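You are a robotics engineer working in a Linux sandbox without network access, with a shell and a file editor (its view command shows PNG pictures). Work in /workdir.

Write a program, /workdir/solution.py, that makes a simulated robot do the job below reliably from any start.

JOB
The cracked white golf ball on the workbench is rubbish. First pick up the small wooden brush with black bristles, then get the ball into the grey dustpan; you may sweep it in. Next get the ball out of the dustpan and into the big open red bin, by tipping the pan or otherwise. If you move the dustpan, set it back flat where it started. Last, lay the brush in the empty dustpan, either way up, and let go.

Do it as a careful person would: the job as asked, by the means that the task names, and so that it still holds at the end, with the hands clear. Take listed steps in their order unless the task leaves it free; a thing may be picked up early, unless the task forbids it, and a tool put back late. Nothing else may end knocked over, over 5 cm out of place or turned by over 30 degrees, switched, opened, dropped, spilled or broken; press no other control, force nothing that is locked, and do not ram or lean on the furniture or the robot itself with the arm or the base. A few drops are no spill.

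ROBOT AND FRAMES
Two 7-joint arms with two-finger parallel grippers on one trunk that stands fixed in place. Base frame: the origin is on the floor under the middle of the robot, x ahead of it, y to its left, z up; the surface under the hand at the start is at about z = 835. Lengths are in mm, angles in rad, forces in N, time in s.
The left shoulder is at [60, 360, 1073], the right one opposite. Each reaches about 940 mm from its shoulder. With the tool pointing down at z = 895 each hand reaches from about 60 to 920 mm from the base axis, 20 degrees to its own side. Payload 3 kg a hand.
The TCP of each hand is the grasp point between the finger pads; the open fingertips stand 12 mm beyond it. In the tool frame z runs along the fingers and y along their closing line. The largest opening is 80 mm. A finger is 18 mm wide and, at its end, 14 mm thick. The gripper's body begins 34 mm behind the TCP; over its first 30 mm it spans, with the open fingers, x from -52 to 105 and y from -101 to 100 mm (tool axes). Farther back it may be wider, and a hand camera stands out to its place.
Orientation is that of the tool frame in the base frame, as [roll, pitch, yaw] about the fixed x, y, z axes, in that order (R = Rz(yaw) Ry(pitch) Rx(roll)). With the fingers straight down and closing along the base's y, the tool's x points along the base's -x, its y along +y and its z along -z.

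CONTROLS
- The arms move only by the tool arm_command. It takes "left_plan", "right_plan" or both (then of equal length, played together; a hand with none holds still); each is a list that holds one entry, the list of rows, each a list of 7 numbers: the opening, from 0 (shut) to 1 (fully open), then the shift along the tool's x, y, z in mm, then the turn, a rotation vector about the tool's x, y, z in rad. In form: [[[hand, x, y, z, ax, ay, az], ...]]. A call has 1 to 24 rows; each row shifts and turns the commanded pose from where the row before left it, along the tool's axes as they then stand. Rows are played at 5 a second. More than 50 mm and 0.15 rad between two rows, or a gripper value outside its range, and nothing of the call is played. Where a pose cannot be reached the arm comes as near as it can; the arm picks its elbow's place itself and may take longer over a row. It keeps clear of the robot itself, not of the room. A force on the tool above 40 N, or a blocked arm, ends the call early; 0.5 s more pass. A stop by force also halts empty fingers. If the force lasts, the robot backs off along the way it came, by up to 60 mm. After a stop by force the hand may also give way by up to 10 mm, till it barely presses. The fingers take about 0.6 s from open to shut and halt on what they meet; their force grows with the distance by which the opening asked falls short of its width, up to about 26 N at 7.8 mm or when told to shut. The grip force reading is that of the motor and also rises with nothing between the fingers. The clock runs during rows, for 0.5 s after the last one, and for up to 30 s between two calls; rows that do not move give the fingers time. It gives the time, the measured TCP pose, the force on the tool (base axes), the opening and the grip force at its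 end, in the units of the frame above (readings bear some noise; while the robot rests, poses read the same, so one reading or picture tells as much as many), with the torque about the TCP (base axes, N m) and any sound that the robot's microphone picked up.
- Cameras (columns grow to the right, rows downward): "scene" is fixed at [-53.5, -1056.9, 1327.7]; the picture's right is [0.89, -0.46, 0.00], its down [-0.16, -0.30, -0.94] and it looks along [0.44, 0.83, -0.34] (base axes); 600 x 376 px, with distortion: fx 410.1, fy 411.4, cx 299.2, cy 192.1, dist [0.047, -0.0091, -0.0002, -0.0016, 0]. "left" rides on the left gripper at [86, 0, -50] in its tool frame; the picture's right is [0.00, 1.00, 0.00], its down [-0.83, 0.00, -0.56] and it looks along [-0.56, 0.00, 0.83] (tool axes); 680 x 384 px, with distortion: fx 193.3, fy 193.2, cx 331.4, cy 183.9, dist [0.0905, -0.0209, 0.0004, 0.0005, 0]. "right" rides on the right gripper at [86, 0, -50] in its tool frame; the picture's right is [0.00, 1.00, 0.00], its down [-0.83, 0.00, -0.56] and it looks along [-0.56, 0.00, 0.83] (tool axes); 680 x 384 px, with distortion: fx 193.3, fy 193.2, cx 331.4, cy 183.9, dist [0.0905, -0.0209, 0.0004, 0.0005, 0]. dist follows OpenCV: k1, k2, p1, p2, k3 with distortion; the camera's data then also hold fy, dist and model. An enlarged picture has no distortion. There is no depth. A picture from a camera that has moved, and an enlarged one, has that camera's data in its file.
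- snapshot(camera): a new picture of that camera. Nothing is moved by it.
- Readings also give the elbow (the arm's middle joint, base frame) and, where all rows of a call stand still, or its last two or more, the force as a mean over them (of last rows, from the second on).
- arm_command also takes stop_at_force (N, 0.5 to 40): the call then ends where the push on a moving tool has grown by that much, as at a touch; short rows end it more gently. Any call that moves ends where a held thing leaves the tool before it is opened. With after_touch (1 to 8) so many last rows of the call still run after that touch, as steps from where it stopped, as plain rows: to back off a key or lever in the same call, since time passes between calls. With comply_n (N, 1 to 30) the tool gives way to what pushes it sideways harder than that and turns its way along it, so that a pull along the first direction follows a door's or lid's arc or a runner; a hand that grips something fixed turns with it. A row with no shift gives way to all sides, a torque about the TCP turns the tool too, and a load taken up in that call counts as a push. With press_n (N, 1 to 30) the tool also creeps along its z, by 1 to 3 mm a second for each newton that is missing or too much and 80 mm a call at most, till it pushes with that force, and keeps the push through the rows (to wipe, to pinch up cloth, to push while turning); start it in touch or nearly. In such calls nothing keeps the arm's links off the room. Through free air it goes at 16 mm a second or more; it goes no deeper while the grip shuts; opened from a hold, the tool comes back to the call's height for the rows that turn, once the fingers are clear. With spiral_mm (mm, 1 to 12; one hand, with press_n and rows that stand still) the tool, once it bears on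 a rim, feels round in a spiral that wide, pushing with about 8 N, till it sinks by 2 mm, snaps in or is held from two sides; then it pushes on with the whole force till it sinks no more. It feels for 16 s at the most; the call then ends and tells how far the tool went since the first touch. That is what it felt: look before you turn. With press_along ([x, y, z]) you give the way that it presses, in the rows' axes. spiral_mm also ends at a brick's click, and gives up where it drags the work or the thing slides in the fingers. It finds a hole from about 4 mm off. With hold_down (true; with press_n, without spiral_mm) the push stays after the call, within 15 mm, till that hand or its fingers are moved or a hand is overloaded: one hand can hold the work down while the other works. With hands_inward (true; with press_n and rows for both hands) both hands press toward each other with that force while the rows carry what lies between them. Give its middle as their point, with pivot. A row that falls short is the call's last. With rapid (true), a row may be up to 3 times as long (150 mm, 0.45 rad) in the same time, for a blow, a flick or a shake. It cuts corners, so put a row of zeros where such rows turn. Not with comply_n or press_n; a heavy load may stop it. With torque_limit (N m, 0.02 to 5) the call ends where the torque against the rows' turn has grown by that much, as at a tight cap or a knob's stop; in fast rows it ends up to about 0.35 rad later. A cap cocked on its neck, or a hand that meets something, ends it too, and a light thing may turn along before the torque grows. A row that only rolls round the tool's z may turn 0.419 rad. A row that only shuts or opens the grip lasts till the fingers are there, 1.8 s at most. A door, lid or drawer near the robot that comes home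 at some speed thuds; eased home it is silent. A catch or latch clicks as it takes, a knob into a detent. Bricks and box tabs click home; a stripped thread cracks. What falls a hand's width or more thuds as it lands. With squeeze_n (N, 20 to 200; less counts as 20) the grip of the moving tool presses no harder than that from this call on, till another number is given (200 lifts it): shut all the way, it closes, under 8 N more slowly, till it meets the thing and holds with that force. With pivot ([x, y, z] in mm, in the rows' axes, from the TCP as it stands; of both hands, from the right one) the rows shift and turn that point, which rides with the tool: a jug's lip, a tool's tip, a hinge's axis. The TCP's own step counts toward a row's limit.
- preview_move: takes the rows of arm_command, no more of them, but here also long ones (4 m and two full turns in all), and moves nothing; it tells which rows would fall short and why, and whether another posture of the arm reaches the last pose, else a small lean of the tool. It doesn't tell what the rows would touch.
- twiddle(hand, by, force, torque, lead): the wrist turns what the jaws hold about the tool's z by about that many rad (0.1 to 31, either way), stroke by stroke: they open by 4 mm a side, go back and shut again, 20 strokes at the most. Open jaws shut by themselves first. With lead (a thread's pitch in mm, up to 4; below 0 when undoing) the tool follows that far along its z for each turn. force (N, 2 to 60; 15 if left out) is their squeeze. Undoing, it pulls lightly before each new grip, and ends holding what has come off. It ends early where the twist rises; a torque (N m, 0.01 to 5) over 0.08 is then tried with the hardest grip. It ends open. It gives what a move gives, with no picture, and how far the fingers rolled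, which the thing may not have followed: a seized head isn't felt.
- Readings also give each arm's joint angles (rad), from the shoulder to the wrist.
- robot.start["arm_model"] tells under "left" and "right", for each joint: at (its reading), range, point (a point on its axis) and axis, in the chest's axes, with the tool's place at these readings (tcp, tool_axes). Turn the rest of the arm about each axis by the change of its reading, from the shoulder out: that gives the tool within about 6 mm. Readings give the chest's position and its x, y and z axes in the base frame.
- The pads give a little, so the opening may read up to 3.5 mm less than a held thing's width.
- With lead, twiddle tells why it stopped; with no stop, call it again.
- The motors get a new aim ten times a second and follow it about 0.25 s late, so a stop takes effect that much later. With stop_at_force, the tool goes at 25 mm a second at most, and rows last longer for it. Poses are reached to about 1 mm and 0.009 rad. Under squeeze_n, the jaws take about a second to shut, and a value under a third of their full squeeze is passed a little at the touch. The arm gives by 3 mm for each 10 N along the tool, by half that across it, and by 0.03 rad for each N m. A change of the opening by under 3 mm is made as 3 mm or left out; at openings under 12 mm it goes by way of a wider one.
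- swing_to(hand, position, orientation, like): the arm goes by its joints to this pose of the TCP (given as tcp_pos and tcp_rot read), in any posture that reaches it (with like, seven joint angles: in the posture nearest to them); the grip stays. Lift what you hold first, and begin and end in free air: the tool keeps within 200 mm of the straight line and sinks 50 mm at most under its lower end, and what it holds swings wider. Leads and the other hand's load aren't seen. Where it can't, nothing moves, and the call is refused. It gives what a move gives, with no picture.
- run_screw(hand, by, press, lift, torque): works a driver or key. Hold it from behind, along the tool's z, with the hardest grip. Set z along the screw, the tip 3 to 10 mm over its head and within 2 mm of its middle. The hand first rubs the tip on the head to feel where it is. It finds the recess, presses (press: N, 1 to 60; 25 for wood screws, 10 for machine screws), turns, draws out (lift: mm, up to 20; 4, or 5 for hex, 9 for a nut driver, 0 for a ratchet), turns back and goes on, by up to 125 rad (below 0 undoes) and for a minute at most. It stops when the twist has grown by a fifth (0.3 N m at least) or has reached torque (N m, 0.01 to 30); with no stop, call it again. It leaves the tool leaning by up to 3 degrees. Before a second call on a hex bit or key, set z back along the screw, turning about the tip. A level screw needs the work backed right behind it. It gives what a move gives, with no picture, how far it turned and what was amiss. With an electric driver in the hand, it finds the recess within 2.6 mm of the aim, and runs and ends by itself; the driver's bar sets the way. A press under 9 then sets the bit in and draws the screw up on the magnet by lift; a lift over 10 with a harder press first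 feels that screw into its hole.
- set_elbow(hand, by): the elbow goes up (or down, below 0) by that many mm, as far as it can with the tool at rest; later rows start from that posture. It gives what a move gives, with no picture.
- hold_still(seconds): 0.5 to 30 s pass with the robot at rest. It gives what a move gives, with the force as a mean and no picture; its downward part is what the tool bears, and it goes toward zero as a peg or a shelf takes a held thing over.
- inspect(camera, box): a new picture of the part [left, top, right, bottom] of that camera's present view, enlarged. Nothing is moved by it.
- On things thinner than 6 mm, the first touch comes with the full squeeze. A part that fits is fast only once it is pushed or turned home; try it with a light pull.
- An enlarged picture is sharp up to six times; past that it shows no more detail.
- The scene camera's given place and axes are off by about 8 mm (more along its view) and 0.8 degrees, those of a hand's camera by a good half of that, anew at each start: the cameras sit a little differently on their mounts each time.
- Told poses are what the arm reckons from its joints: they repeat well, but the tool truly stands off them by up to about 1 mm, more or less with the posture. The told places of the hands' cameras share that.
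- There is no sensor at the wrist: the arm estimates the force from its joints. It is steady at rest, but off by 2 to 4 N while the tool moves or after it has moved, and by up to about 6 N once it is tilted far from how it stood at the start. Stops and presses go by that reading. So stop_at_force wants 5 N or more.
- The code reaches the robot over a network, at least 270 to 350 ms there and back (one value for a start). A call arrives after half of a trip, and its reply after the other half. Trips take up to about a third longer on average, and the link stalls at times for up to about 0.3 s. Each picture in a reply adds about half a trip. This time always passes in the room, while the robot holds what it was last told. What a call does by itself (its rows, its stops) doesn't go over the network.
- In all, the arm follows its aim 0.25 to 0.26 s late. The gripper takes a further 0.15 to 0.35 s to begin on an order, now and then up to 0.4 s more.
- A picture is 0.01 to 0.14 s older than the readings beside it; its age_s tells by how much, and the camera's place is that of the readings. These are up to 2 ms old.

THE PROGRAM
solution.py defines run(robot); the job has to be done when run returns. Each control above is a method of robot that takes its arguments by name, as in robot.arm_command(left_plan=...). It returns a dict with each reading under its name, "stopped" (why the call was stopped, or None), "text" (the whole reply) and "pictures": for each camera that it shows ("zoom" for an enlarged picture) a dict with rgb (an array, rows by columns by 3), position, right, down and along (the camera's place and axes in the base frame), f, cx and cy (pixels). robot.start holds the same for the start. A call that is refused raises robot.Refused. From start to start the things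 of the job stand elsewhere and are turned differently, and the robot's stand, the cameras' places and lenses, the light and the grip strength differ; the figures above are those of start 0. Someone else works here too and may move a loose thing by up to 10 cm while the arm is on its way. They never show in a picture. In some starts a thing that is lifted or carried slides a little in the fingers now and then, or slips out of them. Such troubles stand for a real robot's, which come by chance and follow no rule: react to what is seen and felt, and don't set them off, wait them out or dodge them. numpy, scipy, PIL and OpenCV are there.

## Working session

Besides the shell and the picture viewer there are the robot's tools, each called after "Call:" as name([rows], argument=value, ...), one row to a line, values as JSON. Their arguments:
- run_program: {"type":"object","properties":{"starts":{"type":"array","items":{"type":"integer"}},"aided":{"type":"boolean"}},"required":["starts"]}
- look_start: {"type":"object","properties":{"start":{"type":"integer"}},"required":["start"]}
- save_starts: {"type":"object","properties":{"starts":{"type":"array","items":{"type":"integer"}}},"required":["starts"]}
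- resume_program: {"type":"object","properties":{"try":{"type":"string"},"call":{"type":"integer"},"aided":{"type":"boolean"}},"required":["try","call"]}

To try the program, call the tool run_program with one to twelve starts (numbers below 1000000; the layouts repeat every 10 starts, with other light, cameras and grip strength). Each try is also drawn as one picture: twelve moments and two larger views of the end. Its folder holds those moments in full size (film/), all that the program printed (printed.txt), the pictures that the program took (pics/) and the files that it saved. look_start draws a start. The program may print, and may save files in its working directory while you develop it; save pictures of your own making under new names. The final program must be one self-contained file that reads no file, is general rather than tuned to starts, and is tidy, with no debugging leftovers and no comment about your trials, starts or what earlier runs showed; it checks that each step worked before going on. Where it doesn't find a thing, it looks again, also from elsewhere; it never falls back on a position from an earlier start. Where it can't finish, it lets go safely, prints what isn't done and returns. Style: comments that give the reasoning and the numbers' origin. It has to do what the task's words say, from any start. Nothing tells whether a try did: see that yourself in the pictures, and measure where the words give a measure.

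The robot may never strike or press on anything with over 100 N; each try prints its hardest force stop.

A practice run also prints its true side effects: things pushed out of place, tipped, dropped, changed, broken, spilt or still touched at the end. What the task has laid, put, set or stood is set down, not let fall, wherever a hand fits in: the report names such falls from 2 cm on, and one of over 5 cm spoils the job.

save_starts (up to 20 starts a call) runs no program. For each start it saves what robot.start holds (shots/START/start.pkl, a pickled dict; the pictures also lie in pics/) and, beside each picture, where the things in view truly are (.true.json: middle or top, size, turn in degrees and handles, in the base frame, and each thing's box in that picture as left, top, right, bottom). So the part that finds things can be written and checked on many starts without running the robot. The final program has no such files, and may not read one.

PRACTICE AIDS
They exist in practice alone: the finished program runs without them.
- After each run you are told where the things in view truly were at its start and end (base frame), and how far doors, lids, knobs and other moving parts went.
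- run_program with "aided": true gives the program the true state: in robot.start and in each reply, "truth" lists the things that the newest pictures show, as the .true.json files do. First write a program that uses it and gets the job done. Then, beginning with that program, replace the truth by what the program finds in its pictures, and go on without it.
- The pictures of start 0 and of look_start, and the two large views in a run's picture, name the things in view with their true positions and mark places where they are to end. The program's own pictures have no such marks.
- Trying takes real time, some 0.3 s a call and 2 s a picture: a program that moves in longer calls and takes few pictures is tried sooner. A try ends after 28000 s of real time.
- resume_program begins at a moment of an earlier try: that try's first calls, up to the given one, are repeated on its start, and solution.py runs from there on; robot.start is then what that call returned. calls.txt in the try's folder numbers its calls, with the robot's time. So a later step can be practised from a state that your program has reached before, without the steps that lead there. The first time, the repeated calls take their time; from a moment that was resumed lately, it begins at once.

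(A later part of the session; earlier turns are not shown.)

View /workdir/v/m0.png

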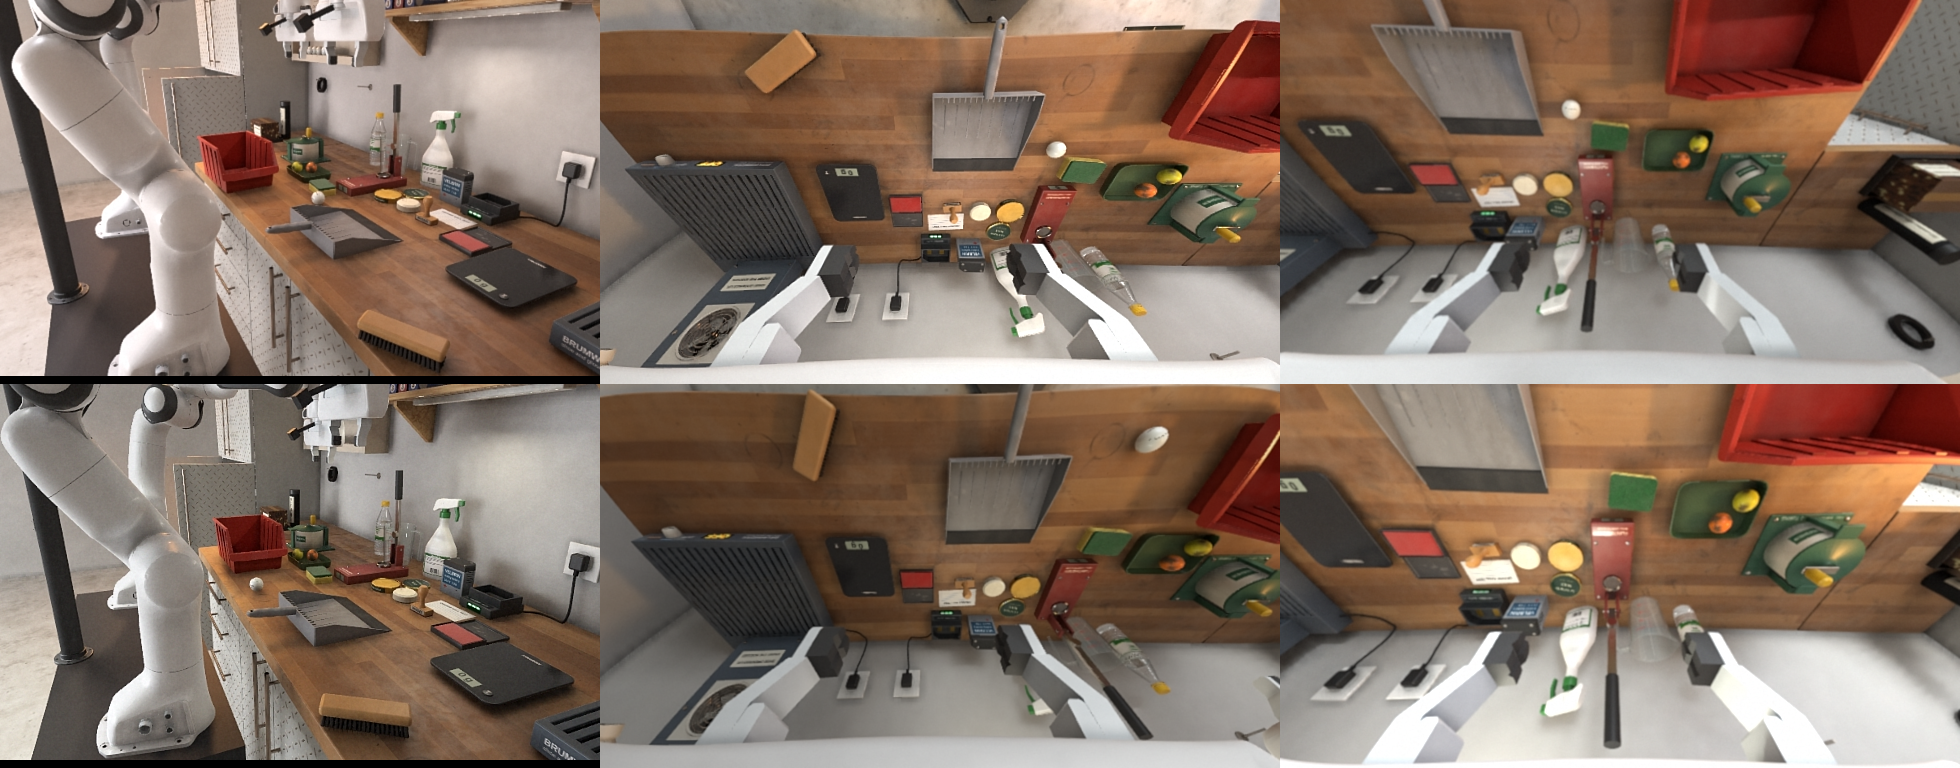

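View /workdir/v/m2.png

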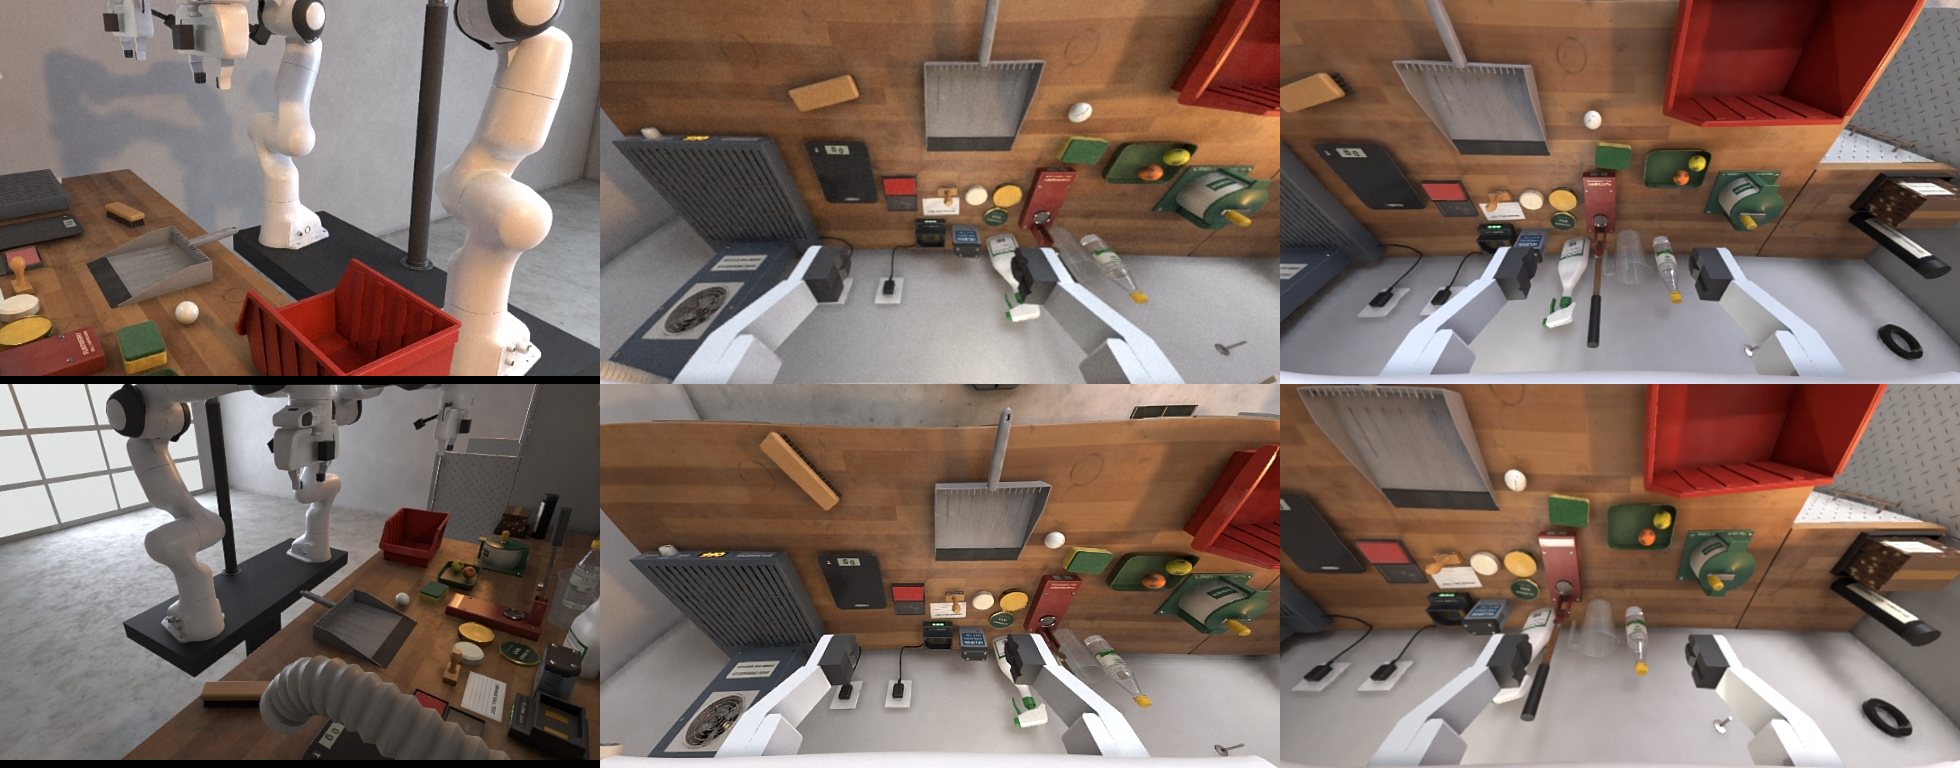

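View /workdir/v/m4.png

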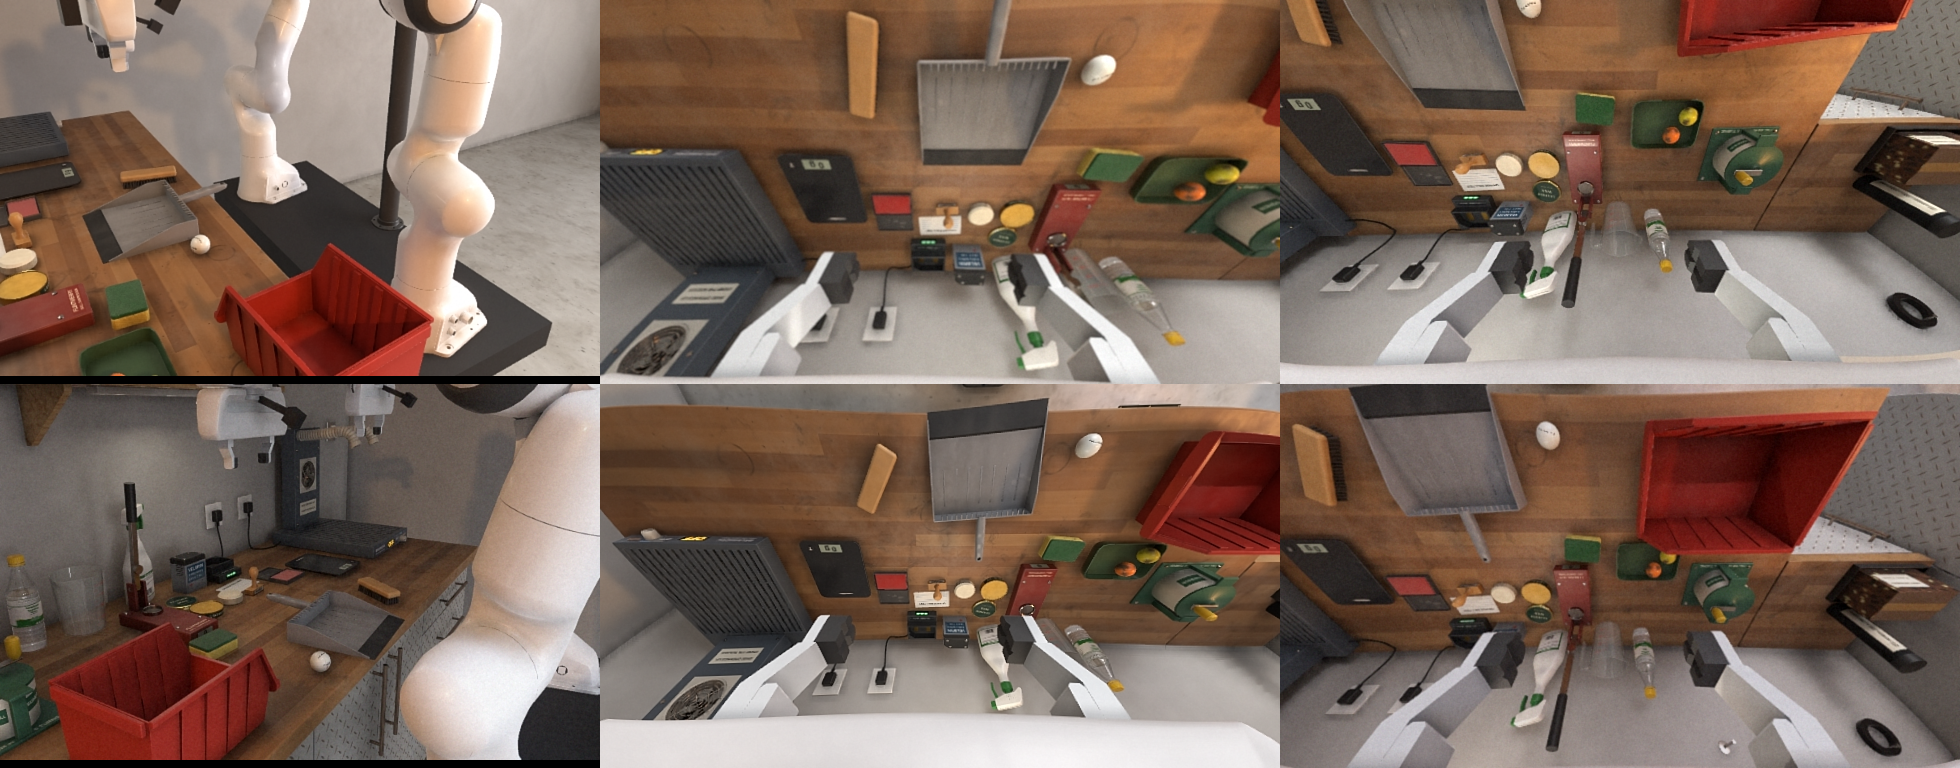

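View /workdir/v/m6.png

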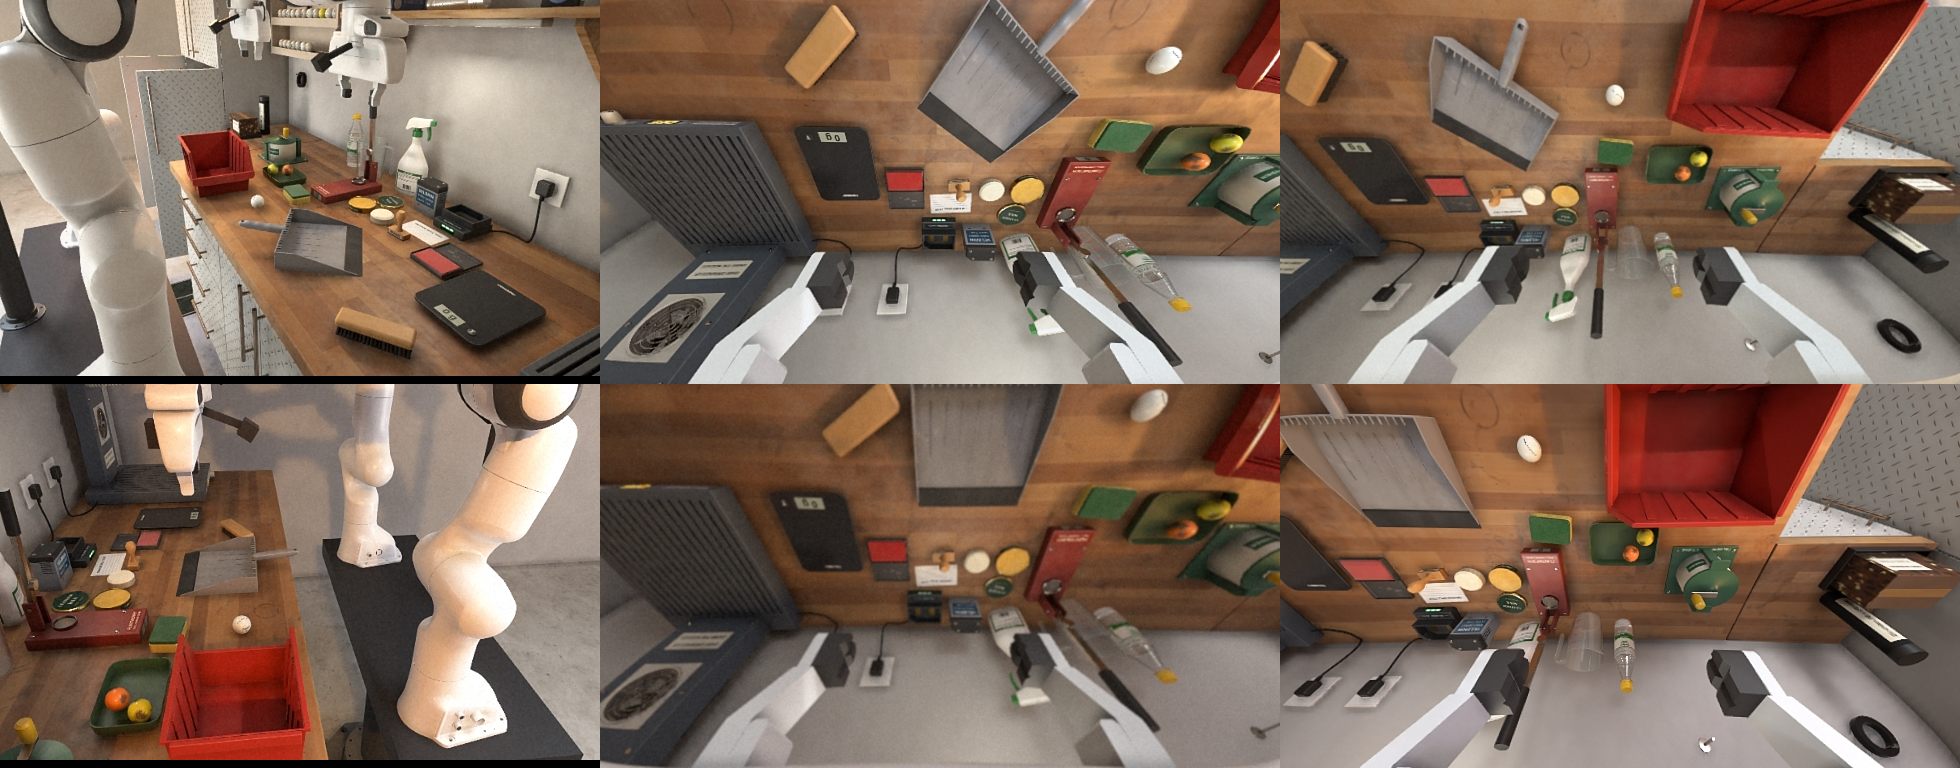

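View /workdir/v/m8.png

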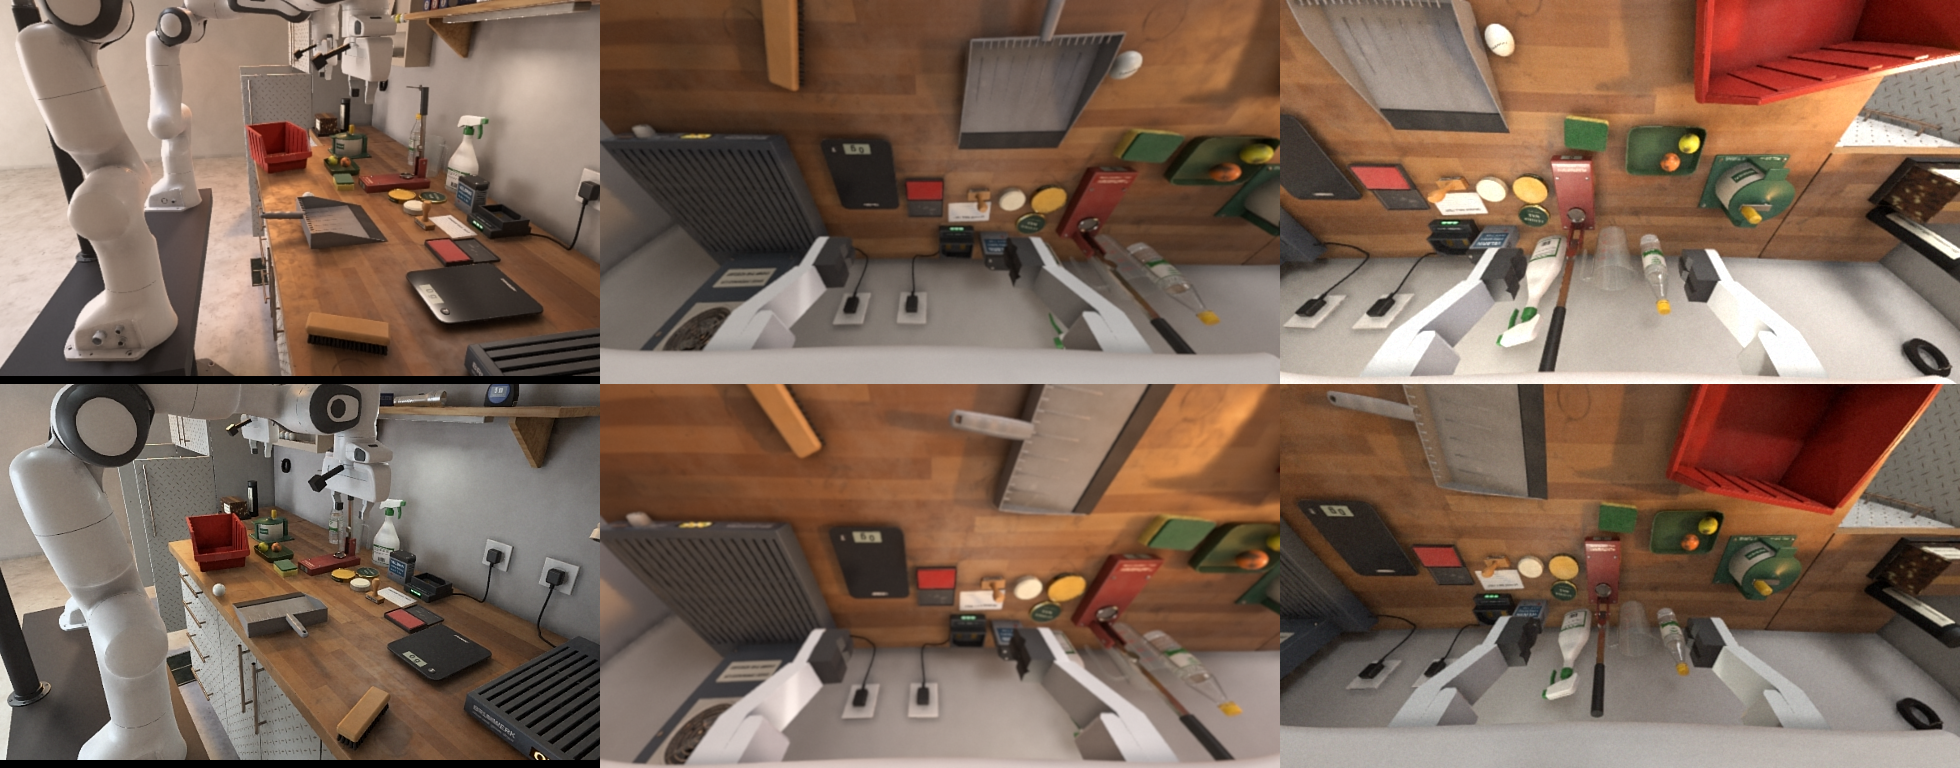

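```bash
cd /workdir; mkdir -p dev; cat > dev/base.py <<'EOF'
import numpy as np, cv2, pickle, time
from scipy.spatial.transform import Rotation as Rot

def down(yaw=0.0, pitch=0.0):
    # yaw 0: camera on the robot's side; pitch>0 turns the camera towards straight down
    return Rot.from_euler('z', yaw).as_matrix() @ Rot.from_euler('y', pitch).as_matrix() @ np.diag([-1.,1,-1])

class Rig:
    def __init__(s, robot):
        s.r=robot; s.last=robot.start; s.grip={'left':1.0,'right':1.0}; s.n=0; s.log=[]
    def pose(s,h):
        return np.array(s.last[h+'_tcp_pos'],float), Rot.from_euler('xyz',s.last[h+'_tcp_rot']).as_matrix()
    def move(s,h,p,R=None,step=40,turn=0.12,**kw):
        p=np.array(p,float)
        while True:
            p0,R0=s.pose(h)
            if R is None: R=R0
            rv=Rot.from_matrix(R0.T@R).as_rotvec()
            n=int(max(1,np.ceil(np.linalg.norm(p-p0)/step),np.ceil(np.linalg.norm(rv)/turn)))
            rows=[];Rk=R0
            for k in range(min(n,24)):
                rows.append([s.grip[h],*(Rk.T@(p-p0)/n),*(rv/n)])
                Rk=Rk@Rot.from_rotvec(rv/n).as_matrix()
            s.last=s.r.arm_command(**{h+'_plan':[[[float(v) for v in r] for r in rows]]},**kw)
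            q,Q=s.pose(h)
            print(h,'->',p.round(1),'err',(q-p).round(1),np.round(Rot.from_matrix(Q.T@R).as_rotvec(),3),s.last['stopped'],s.last[h+'_ft_force'],s.last[h+'_opening'],s.last[h+'_gripper_force'],s.last[h+'_joint angles'],'t',s.last['time_s'],list(s.last.get('pictures',{})))
            if n<=24 or s.last['stopped']: return s.last
    def setgrip(s,h,g,rows=1,**kw):
        s.grip[h]=g
        s.last=s.r.arm_command(**{h+'_plan':[[[g,0,0,0,0,0,0]]*rows]},**kw)
        print('grip',h,g,s.last[h+'_opening'],s.last[h+'_gripper_force'],s.last[h+'_ft_force'],s.last['stopped'],'t',s.last['time_s'])
    def snap(s,c,tag=''):
        r=s.r.snapshot(camera=c); s.keep(r,tag); return r
    def zoom(s,c,box,tag=''):
        r=s.r.inspect(camera=c,box=box); s.keep(r,tag); return r
    def keep(s,r,tag):
        d=dict(r); d['_pose']={h:s.pose(h) for h in ('left','right')}
        pickle.dump(d,open(f'k{s.n:02d}_{tag}.pkl','wb')); s.n+=1
def truth(r,name):
    t=r.get('truth')
    if isinstance(t,dict): t=t.get('things')
    for x in t or []:
        if x['name']==name: return x
EOF
cat dev/base.py > solution.py; cat >> solution.py <<'EOF'

def run(robot):
    g=Rig(robot)
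    print(robot.start.get('truth'))
    print([m for m in dir(robot) if not m.startswith('_')])
    r=g.move('right',[430,-400,1250],down(0,0.6)); print(r['text']); print(r.keys())
    r=g.snap('right','rs'); print(r['text']); print(r.keys())
    g.move('right',[330,-611,1080],down(0,0.6)); g.snap('right','brush')
    r=g.zoom('right',[200,80,480,300],'brushz'); print(r['text']); print({k:(v if k!='rgb' else v.shape) for k,v in r['pictures']['zoom'].items()})
    g.move('right',[420,-180,1150],down(0,0.6)); g.snap('right','pan')
    g.zoom('right',[160,20,500,300],'panz')
    g.move('right',[440,-440,1000],down(np.pi/2,-0.1)); g.snap('right','panside')
    g.zoom('right',[160,20,500,260],'pansidez')
    g.move('right',[430,-500,1200],down(0,0))
    g.move('left',[380,377,1250],down(0,0.6)); g.snap('left','bin')
    g.zoom('left',[160,20,500,300],'binz')
    g.move('left',[405,150,1150],down(np.pi/2,0)); g.snap('left','binfront')
    g.zoom('left',[160,20,500,300],'binfrontz')
    g.move('left',[558,28,1000],down(0,0)); g.snap('left','ball')
    g.move('left',[558,28,900],down(0,0)); g.snap('left','ball2')
    g.zoom('scene',[230,80,400,240],'hand')
EOF
```

```text
(no output)
```

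Call:
run_program(starts=[0], aided=true)

```text
start 0: the program ran to its end; ended at 33 s after 23 calls; force stops 0; side effects: none; picture: runs/002_start0/film.png
truly, at the start (base frame, mm): shoe brush middle [365.0, -611.0, 854.0], turned -61.0 degrees; cracked golf ball middle [558.0, 28.0, 856.0], turned -101.0 degrees; dustpan top [500.0, -180.0, 840.0], turned 0.0 degrees; red bin middle [405.0, 377.0, 913.0], turned 2.0 degrees; tester lever middle [894.0, 80.0, 1089.0], turned to -0.0 degrees (shut 0.0, open 88.0)
truly, at the end (base frame, mm): shoe brush middle [365.0, -611.0, 854.0], turned -61.0 degrees; cracked golf ball middle [558.0, 28.0, 856.0], turned -101.0 degrees; dustpan top [500.0, -180.0, 840.0], turned 0.0 degrees; red bin middle [405.0, 377.0, 913.0], turned 2.0 degrees; sponge middle [625.0, 120.0, 851.0]; dustpan middle [462.0, -180.0, 867.0], turned 0.0 degrees; leather wax tin middle [785.0, -40.0, 844.0], turned -90.0 degrees; wax pad middle [785.0, -140.0, 848.0], turned -90.0 degrees; used-ball tray middle [665.0, 300.0, 849.0], turned -90.0 degrees; used golf ball middle [690.0, 320.0, 860.0], turned -20.0 degrees; used golf ball middle [643.0, 354.0, 860.0], turned -90.0 degrees; rubber stamp middle [770.0, -235.0, 873.0], turned -85.0 degrees; wax tin lid middle [890.0, -55.0, 839.0], turned -104.0 degrees; tester lever middle [894.0, 80.0, 1089.0], turned to -0.0 degrees (shut 0.0, open 88.0); index card middle [845.0, -253.0, 836.0], turned -87.0 degrees; bench scale tare button middle [624.0, -605.0, 854.0], slid to -0.0 (shut 0.0, open 2.0)
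truly, parts that move: tester lever turns from 0 (shut) to 88 (open) degrees: -0 at the start, -0 to -0 on the way, -0 at the end; bench scale tare button slides from 0 (shut) to 2 (open) mm: -0 at the start, -0 to -0 on the way, -0 at the end
]
right_torque: [-0.15, 0.15, 0.32]
right_opening: 80.0
right_gripper_force: 0.0
right_joint angles: [-0.033, -0.164, -0.04, 1.761, -0.054, 2.142, -0.087]
right_elbow: [90.0, -364.0, 1398.0]
right joints allow a turn about the tool's z of: [2.094, -3.491]
chest position: [-0.3, 0.2, 1073.2]
chest axes: [[1.0, 0.0, 0.0002], [0.0, 1.0, -0.0001], [-0.0002, 0.0001, 1.0]]
dict_keys(['stopped', 'text', 'time_s', 'left_tcp_pos', 'left_tcp_rot', 'left_ft_force', 'left_torque', 'left_opening', 'left_gripper_force', 'left_joint angles', 'left_elbow', 'right_tcp_pos', 'right_tcp_rot', 'right_ft_force', 'right_torque', 'right_opening', 'right_gripper_force', 'right_joint angles', 'right_elbow', "right joints allow a turn about the tool's z of", 'chest position', 'chest axes', 'truth', 'pictures'])
taken
dict_keys(['stopped', 'text', 'taken', 'truth', 'pictures'])
right -> [ 330. -611. 1080.] err [-0.3  0.  -0.2] [ 0.002 -0.     0.003] None [-0.4, 4.1, -1.2] 80.0 0.2 [-0.229, -0.248, -0.323, 2.285, -0.361, 1.634, -0.447] t 4.7 []
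1.80 times; it has an f, cx and cy of its own
{'position': array([ 287.3, -610.5, 1171.1]), 'right': array([-2.5e-03,  1.0e+00,  7.0e-04]), 'down': array([ 1.    ,  0.0025, -0.0024]), 'along': array([-2.4e-03,  7.0e-04, -1.0e+00]), 'f': 347.0, 'cx': 326.2, 'cy': 182.3, 'age_s': 0.043, 'rgb': (385, 680, 3)}
right -> [ 420. -180. 1150.] err [ 1.7  0.  -1.6] [-0.004  0.001 -0.007] None [-0.4, 1.7, -0.8] 80.0 0.0 [0.143, -0.119, 0.199, 1.974, 0.213, 1.852, 0.339] t 8.9 []
right -> [ 440. -440. 1000.] err [-0.5  0.  -0.7] [-0.003  0.003  0.006] None [0.5, 3.2, -0.2] 80.0 0.2 [0.134, -0.405, -0.382, 2.663, -0.059, 0.876, -1.756] t 13.6 []
right -> [ 430. -500. 1200.] err [ 1.   0.4 -0.1] [ 0.004 -0.005 -0.008] None [-0.1, 0.5, -0.2] 80.0 0.1 [-0.237, -0.515, -0.096, 2.246, -0.047, 1.414, -0.307] t 18.1 []
left -> [ 380.  377. 1250.] err [ 0.2 -0.5  0.2] [-0.002  0.005  0.003] None [-0.1, 1.2, -0.9] 80.0 0.1 [0.105, -0.326, -0.115, 1.922, -0.038, 2.14, -0.002] t 20.5 []
left -> [ 405.  150. 1150.] err [-1.2  0.6 -1. ] [ 0.002  0.005 -0.005] None [-0.8, 1.8, -1.4] 80.0 0.0 [-0.079, -0.574, 0.518, 2.349, 0.276, 1.318, 1.862] t 25.1 []
left -> [ 558.   28. 1000.] err [-1.3 -0.9 -0.4] [-0.001 -0.    -0.004] None [0.1, -0.2, 2.2] 80.0 0.1 [0.04, 0.262, 0.583, 1.969, -0.175, 0.962, 0.705] t 29.6 []
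left -> [558.  28. 900.] err [-0.2  0.7  0.1] [ 0.002 -0.005  0.002] None [-0.5, 1.5, 1.1] 80.0 0.1 [0.096, 0.428, 0.51, 2.025, -0.293, 0.766, 0.784] t 31.7 []
```

```bash
cd /workdir; ls -R runs/002_start0 | head -70; head -c 3500 runs/002_start0/printed.txt; cat runs/002_start0/calls.txt | cut -c1-200
```

```text
runs/002_start0:
calls.txt
film
film.png
k00_rs.pkl
k01_brush.pkl
k02_brushz.pkl
k03_pan.pkl
k04_panz.pkl
k05_panside.pkl
k06_pansidez.pkl
k07_bin.pkl
k08_binz.pkl
k09_binfront.pkl
k10_binfrontz.pkl
k11_ball.pkl
k12_ball2.pkl
k13_hand.pkl
pics
printed.txt
solution.py

runs/002_start0/film:
00_0s.png
01_5s.png
02_5s.png
03_14s.png
04_14s.png
05_21s.png
06_21s.png
07_26s.png
08_26s.png
09_32s.png
10_32s.png
11_33s.png

runs/002_start0/pics:
000_left.json
000_left.png
000_right.json
000_right.png
000_scene.json
000_scene.png
002_right.json
002_right.png
004_right.json
004_right.png
006_zoom.json
006_zoom.png
008_right.json
008_right.png
009_zoom.json
009_zoom.png
012_right.json
012_right.png
013_zoom.json
013_zoom.png
017_left.json
017_left.png
018_zoom.json
018_zoom.png
020_left.json
020_left.png
021_zoom.json
021_zoom.png
024_left.json
024_left.png
027_left.json
027_left.png
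028_zoom.json
[{'name': 'shoe brush', 'centre': [365.0, -611.0, 854.0], 'size': [150.0, 46.0, 38.0], 'yaw': -61.0, 'tilt': 0, 'foot_top_z': [835.0, 873.0]}, {'name': 'cracked golf ball', 'centre': [558.0, 28.0, 856.0], 'size': [43.0, 43.0, 43.0], 'yaw': -101.0, 'tilt': 0, 'foot_top_z': [835.0, 878.0]}, {'name': 'dustpan', 'top': [500.0, -180.0, 840.0], 'size': [143.0, 202.0], 'yaw': 0.0}, {'name': 'red bin', 'centre': [405.0, 377.0, 913.0], 'size': [212.0, 290.0, 157.0], 'yaw': 2.0, 'tilt': 0, 'foot_top_z': [835.0, 992.0], 'handles': [[410.0, 240.0, 905.0]]}, {'name': 'tester lever', 'centre': [894.0, 80.0, 1089.0], 'handles': [[891.0, 80.0, 1146.0]], 'moves': 'turns', 'axis': [0.0, -1.0, 0.0], 'pivot': [905.0, 80.0, 926.0], 'now': -0.0, 'shut_open': [0.0, 88.0]}]
['Refused', 'start']
right -> [ 430. -400. 1250.] err [-0.2  0.   0.1] [ 0.001 -0.     0.001] None [0.1, 2.8, -0.7] 80.0 0.0 [-0.033, -0.164, -0.04, 1.761, -0.054, 2.142, -0.087] t 1.9 []
time_s: 1.9
left_tcp_pos: [527.2, 121.9, 1291.9]
left_tcp_rot: [-3.141, 0.0, -3.141]
left_ft_force: [-0.3, 1.4, 0.0]
left_torque: [-0.17, 0.0, -0.02]
left_opening: 80.0
left_gripper_force: 0.0
left_joint angles: [0.288, -0.079, 0.173, 1.592, 0.012, 1.627, 0.461]
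left_elbow: [109.8, 330.0, 1393.9]
right_tcp_pos: [429.8, -400.0, 1250.1]
right_tcp_rot: [3.14, -0.6, -3.14]
right_ft_force: [0.1, 2.8, -0.7]
right_torque: [-0.15, 0.15, 0.32]
right_opening: 80.0
right_gripper_force: 0.0
right_joint angles: [-0.033, -0.164, -0.04, 1.761, -0.054, 2.142, -0.087]
right_elbow: [90.0, -364.0, 1398.0]
right joints allow a turn about the tool's z of: [2.094, -3.491]
chest position: [-0.3, 0.2, 1073.2]
chest axes: [[1.0, 0.0, 0.0002], [0.0, 1.0, -0.0001], [-0.0002, 0.0001, 1.0]]
dict_keys(['stopped', 'text', 'time_s', 'left_tcp_pos', 'left_tcp_rot', 'left_ft_force', 'left_torque', 'left_opening', 'left_gripper_force', 'left_joint angles', 'left_elbow', 'right_tcp_pos', 'right_tcp_rot', 'right_ft_force', 'right_torque', 'right_opening', 'right_gripper_force', 'right_joint angles', 'right_elbow', "right joints allow a turn about the tool's z of", 'chest position', 'chest axes', 'truth', 'pictures'])
taken
dict_keys(['stopped', 'text', 'taken', 'truth', 'pictures'])
right -> [ 330. -611. 1080.] err [-0.3  0.  -0.2] [ 0.002 -0.     0.003] None [-0.4, 4.1, -1.2] 80.0 0.2 [-0.229, -0.248, -0.323, 2.285, -0.361, 1.634, -0.447] t 4.7 []
1.80 times; it has an f, cx and cy of its own
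{'position': array([ 287.3, -610.5, 1171.1]), 'right': array([-2.5e-03,  1.0e+00,  7.0e-04]), 'down': array([ 1.    ,  0.0025, -0.0024]), 'along': array([-2.4e-03,  7.0e-04, -1.0e+00]), 'f': 347.0, 'cx': 326.2, 'cy': 182.3, 'age_s': 0.043, 'rgb': (385, 680, 3)}
right -> [ 420. -180. 1150.] err [ 1.7  0.  -1.6] [-0.004  0.001 -0.007] None [-0.4, 1.7, -0.8] 80.0 0.0 [0.143, -0.119, 0.199, 1.974, 0.213, 1.852, 0.339] t 8.9 []
right -> [ 440. -440. 1000.] err [-0.5  0.  -0.7] [-0.003  0.003  0.006] None [0.5, 3.2, -0.2] 80.0 0.2 [0.134, -0.405, -0.382, 2.663, -0.059, 0.876, -1.756] t 13.6 []
right -> [ 430. -500. 1200.] err [ 1.   0.4 -0.1] [ 0.004 -0.005 -0.008] None [-0.1, 0.5, -0.2] 80.0 0.1 [-0.237, -0.515, -0.096, 2.246, -0.047, 1.414, -0.307] t 18.1 []
left -> [ 380.  377. 1250.] err [ 0.2 -0.5  0.2] [-0.002  0.005  0.003] None [-0.1, 1.2, -0.9] 80.0 0.1 [0.105, -0.326, -0.115, 1.922, -0.038, 2.14, -0.002] t 20.5 []
left -> [ 405.  150. 1150.] err [-1.2  0.6 -1. ] [ 0.002  0.005 -0.005] None [-0.8, 1.8, -1.4] 80.0 0.0 [-0.079, -0.574, 0.518, 2.349, 0.1 1.9 s arm_command
2 2.2 s snapshot
3 4.7 s arm_command
4 5.0 s snapshot
5 5.5 s inspect
6 8.9 s arm_command
7 9.2 s snapshot
8 9.6 s inspect
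9 13.6 s arm_command
10 13.9 s snapshot
11 14.4 s inspect
12 18.1 s arm_command
13 20.5 s arm_command
14 20.8 s snapshot
15 21.3 s inspect
16 25.1 s arm_command
17 25.4 s snapshot
18 25.8 s inspect
19 29.6 s arm_command
20 29.9 s snapshot
21 31.7 s arm_command
22 32.0 s snapshot
23 32.5 s inspect
```

View /workdir/runs/002_start0/film.png

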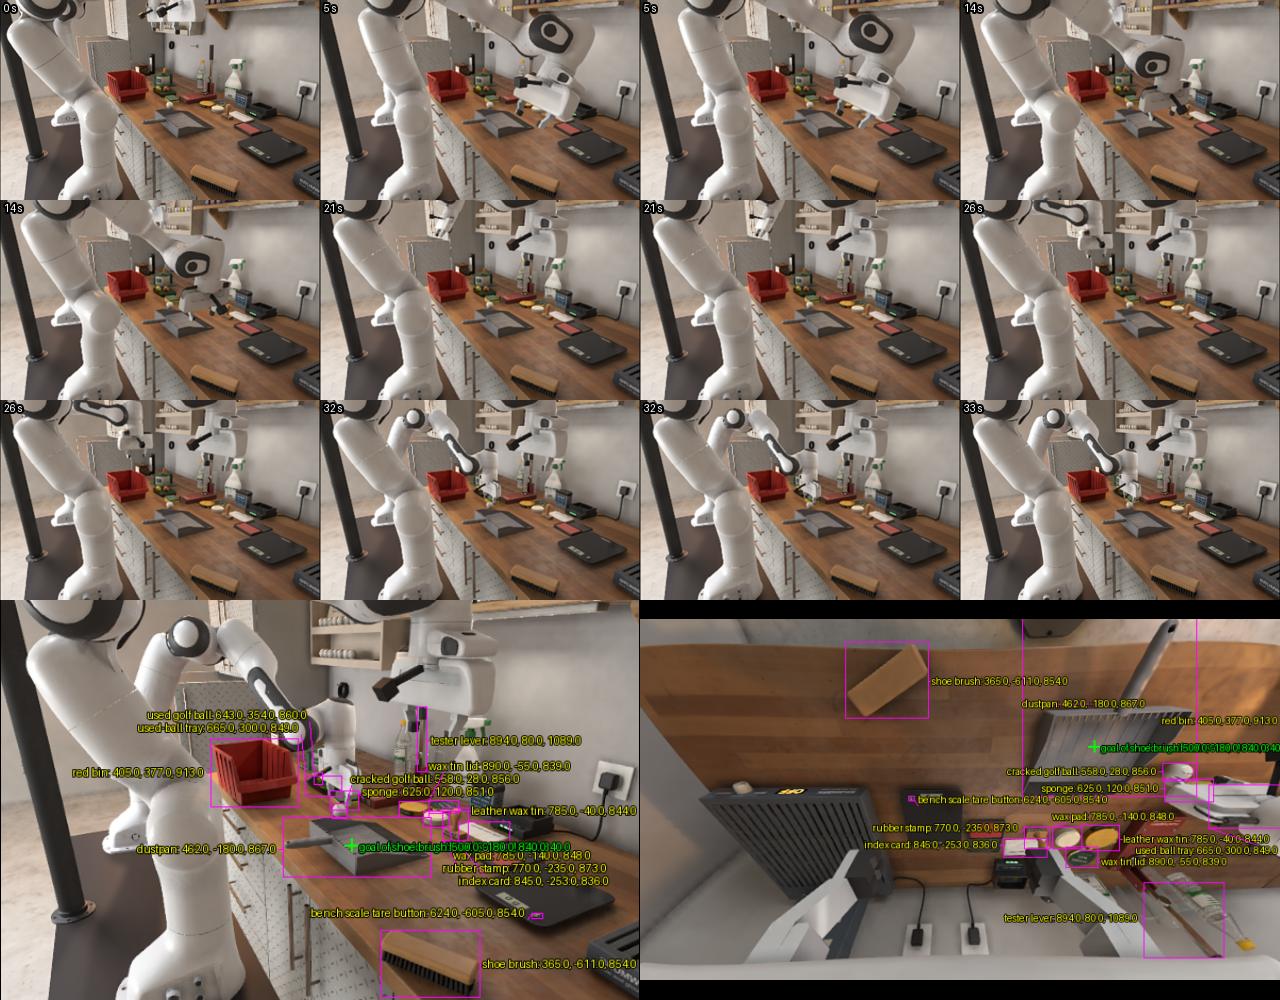

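```bash
cd /workdir; cat > dev/mont.py <<'EOF'
import sys,cv2,numpy as np
out,cols,scale=sys.argv[1],int(sys.argv[2]),float(sys.argv[3])
ims=[]
for f in sys.argv[4:]:
    im=cv2.imread(f); im=cv2.resize(im,None,fx=scale,fy=scale,interpolation=cv2.INTER_AREA)
    cv2.putText(im,'/'.join(f.split('/')[-3:]).replace('pics/','').replace('.png',''),(3,12),0,0.42,(0,255,255),1); ims.append(im)
H=max(i.shape[0] for i in ims);W=max(i.shape[1] for i in ims)
rows=(len(ims)+cols-1)//cols
M=np.zeros((rows*H,cols*W,3),np.uint8)
for k,i in enumerate(ims): M[k//cols*H:k//cols*H+i.shape[0],k%cols*W:k%cols*W+i.shape[1]]=i
cv2.imwrite(out,M)
EOF
P=runs/002_start0/pics; ls $P/*.png | tr '\n' ' '; python3 dev/mont.py v/a.png 2 1 $P/002_right.png $P/006_zoom.png $P/009_zoom.png $P/013_zoom.png $P/018_zoom.png $P/021_zoom.png $P/027_left.png $P/028_zoom.png
```

```text
runs/002_start0/pics/000_left.png runs/002_start0/pics/000_right.png runs/002_start0/pics/000_scene.png runs/002_start0/pics/002_right.png runs/002_start0/pics/004_right.png runs/002_start0/pics/006_zoom.png runs/002_start0/pics/008_right.png runs/002_start0/pics/009_zoom.png runs/002_start0/pics/012_right.png runs/002_start0/pics/013_zoom.png runs/002_start0/pics/017_left.png runs/002_start0/pics/018_zoom.png runs/002_start0/pics/020_left.png runs/002_start0/pics/021_zoom.png runs/002_start0/pics/024_left.png runs/002_start0/pics/027_left.png runs/002_start0/pics/028_zoom.png 
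```

View /workdir/v/a.png

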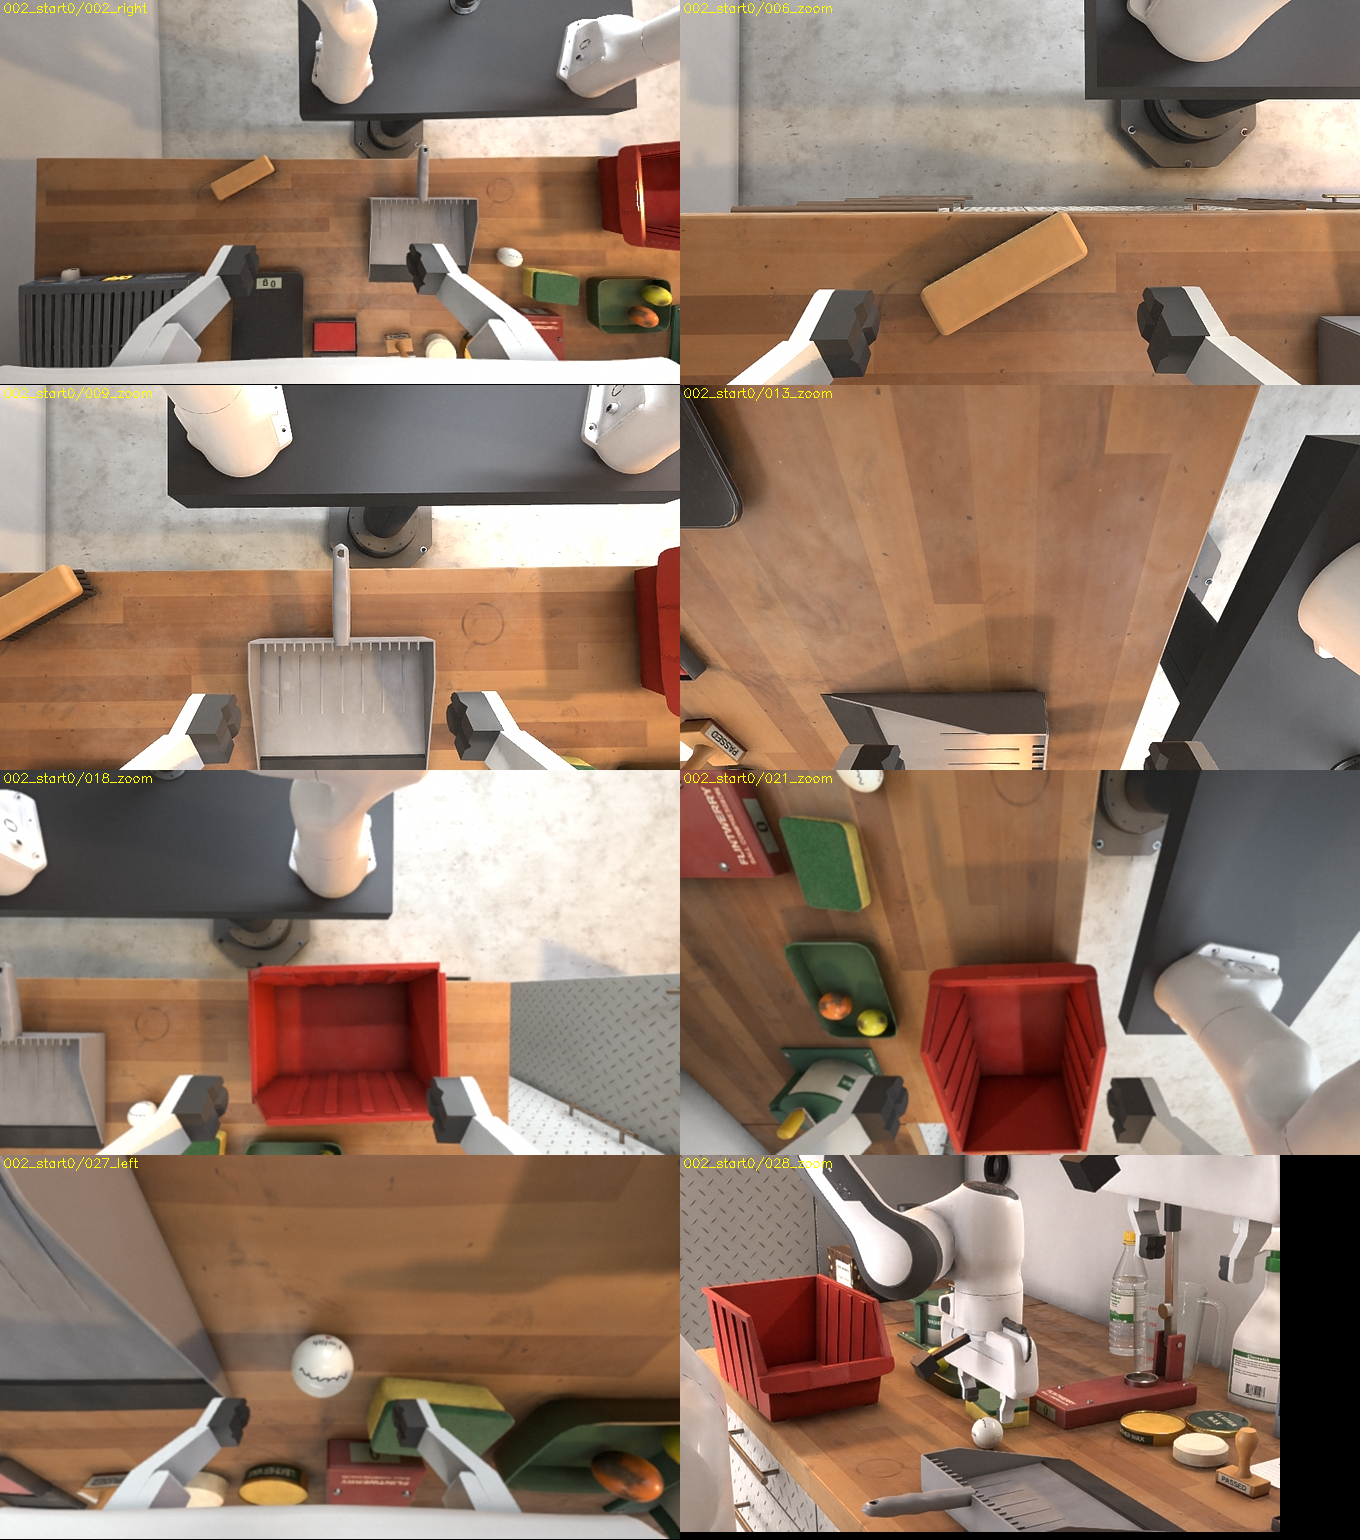

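```bash
cd /workdir; cat dev/base.py > solution.py; cat >> solution.py <<'EOF'

def look(g,h,target,dist,yaw,pitch):
    R=down(yaw,pitch)
    along=R@np.array([-0.5624,0,0.8268]); cam=np.array(target)-along*dist
    g.move(h,cam-R@np.array([86,0,-50.]),R)
def zoomat(g,h,pt,half,tag):
    r=g.r.snapshot(camera=h); g.keep(r,tag); p=r['pictures'][h]
    d=np.array(pt)-p['position']; u=p['cx']+p['f']*(d@p['right'])/(d@p['along']); v=p['cy']+p['f']*(d@p['down'])/(d@p['along'])
    w=half*p['f']/(d@p['along'])
    g.zoom(h,[int(max(0,u-w)),int(max(0,v-w*0.75)),int(min(679,u+w)),int(min(383,v+w*0.75))],tag+'z')
def run(robot):
    g=Rig(robot)
    for h,s in (('left',1),('right',-1)):
        g.move(h,[450,s*300,1250],down(0,0.25)); g.snap(h,h+'A')
    for h,s in (('left',1),('right',-1)):
        g.move(h,[500,s*250,1150],down(-s*0.9,0.0)); g.snap(h,h+'B')
        g.move(h,[480,s*330,1200],down(s*0.9,0.3)); g.snap(h,h+'C')
        g.move(h,[480,s*300,1130],down(0,0.6)); g.snap(h,h+'D')
    g.move('right',[400,-550,1250],down(0,0))
    B=np.array([405,377,913.])
    look(g,'left',B+[-40,0,0],400,0,0.6); zoomat(g,'left',B,200,'bin')
    look(g,'left',B+[0,-30,0],400,np.pi/2,-0.2); zoomat(g,'left',B,200,'bin')
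    look(g,'left',B+[0,-30,0],400,np.pi/2,0.3); zoomat(g,'left',B,200,'bin')
    look(g,'left',B+[0,0,0],400,-np.pi/2,0.2); zoomat(g,'left',B,200,'bin')
    look(g,'left',B+[0,0,0],420,0,0.25); zoomat(g,'left',B,200,'bin')
    g.move('left',[450,400,1250],down(0,0))
    P=np.array([480,-180,860.])
    look(g,'right',P+[-40,0,0],330,0,0.6); zoomat(g,'right',P,220,'pan')
    look(g,'right',P+[0,-20,0],350,np.pi/2,-0.4); zoomat(g,'right',P,220,'pan')
    look(g,'right',P+[0,-20,0],330,np.pi/2,0.3); zoomat(g,'right',P,220,'pan')
    look(g,'right',P+[0,0,0],380,0,0.2); zoomat(g,'right',P,220,'pan')
    g.zoom('scene',[250,180,420,280],'pan')
    g.zoom('scene',[340,290,470,375],'brush')
EOF
```

```text
(no output)
```

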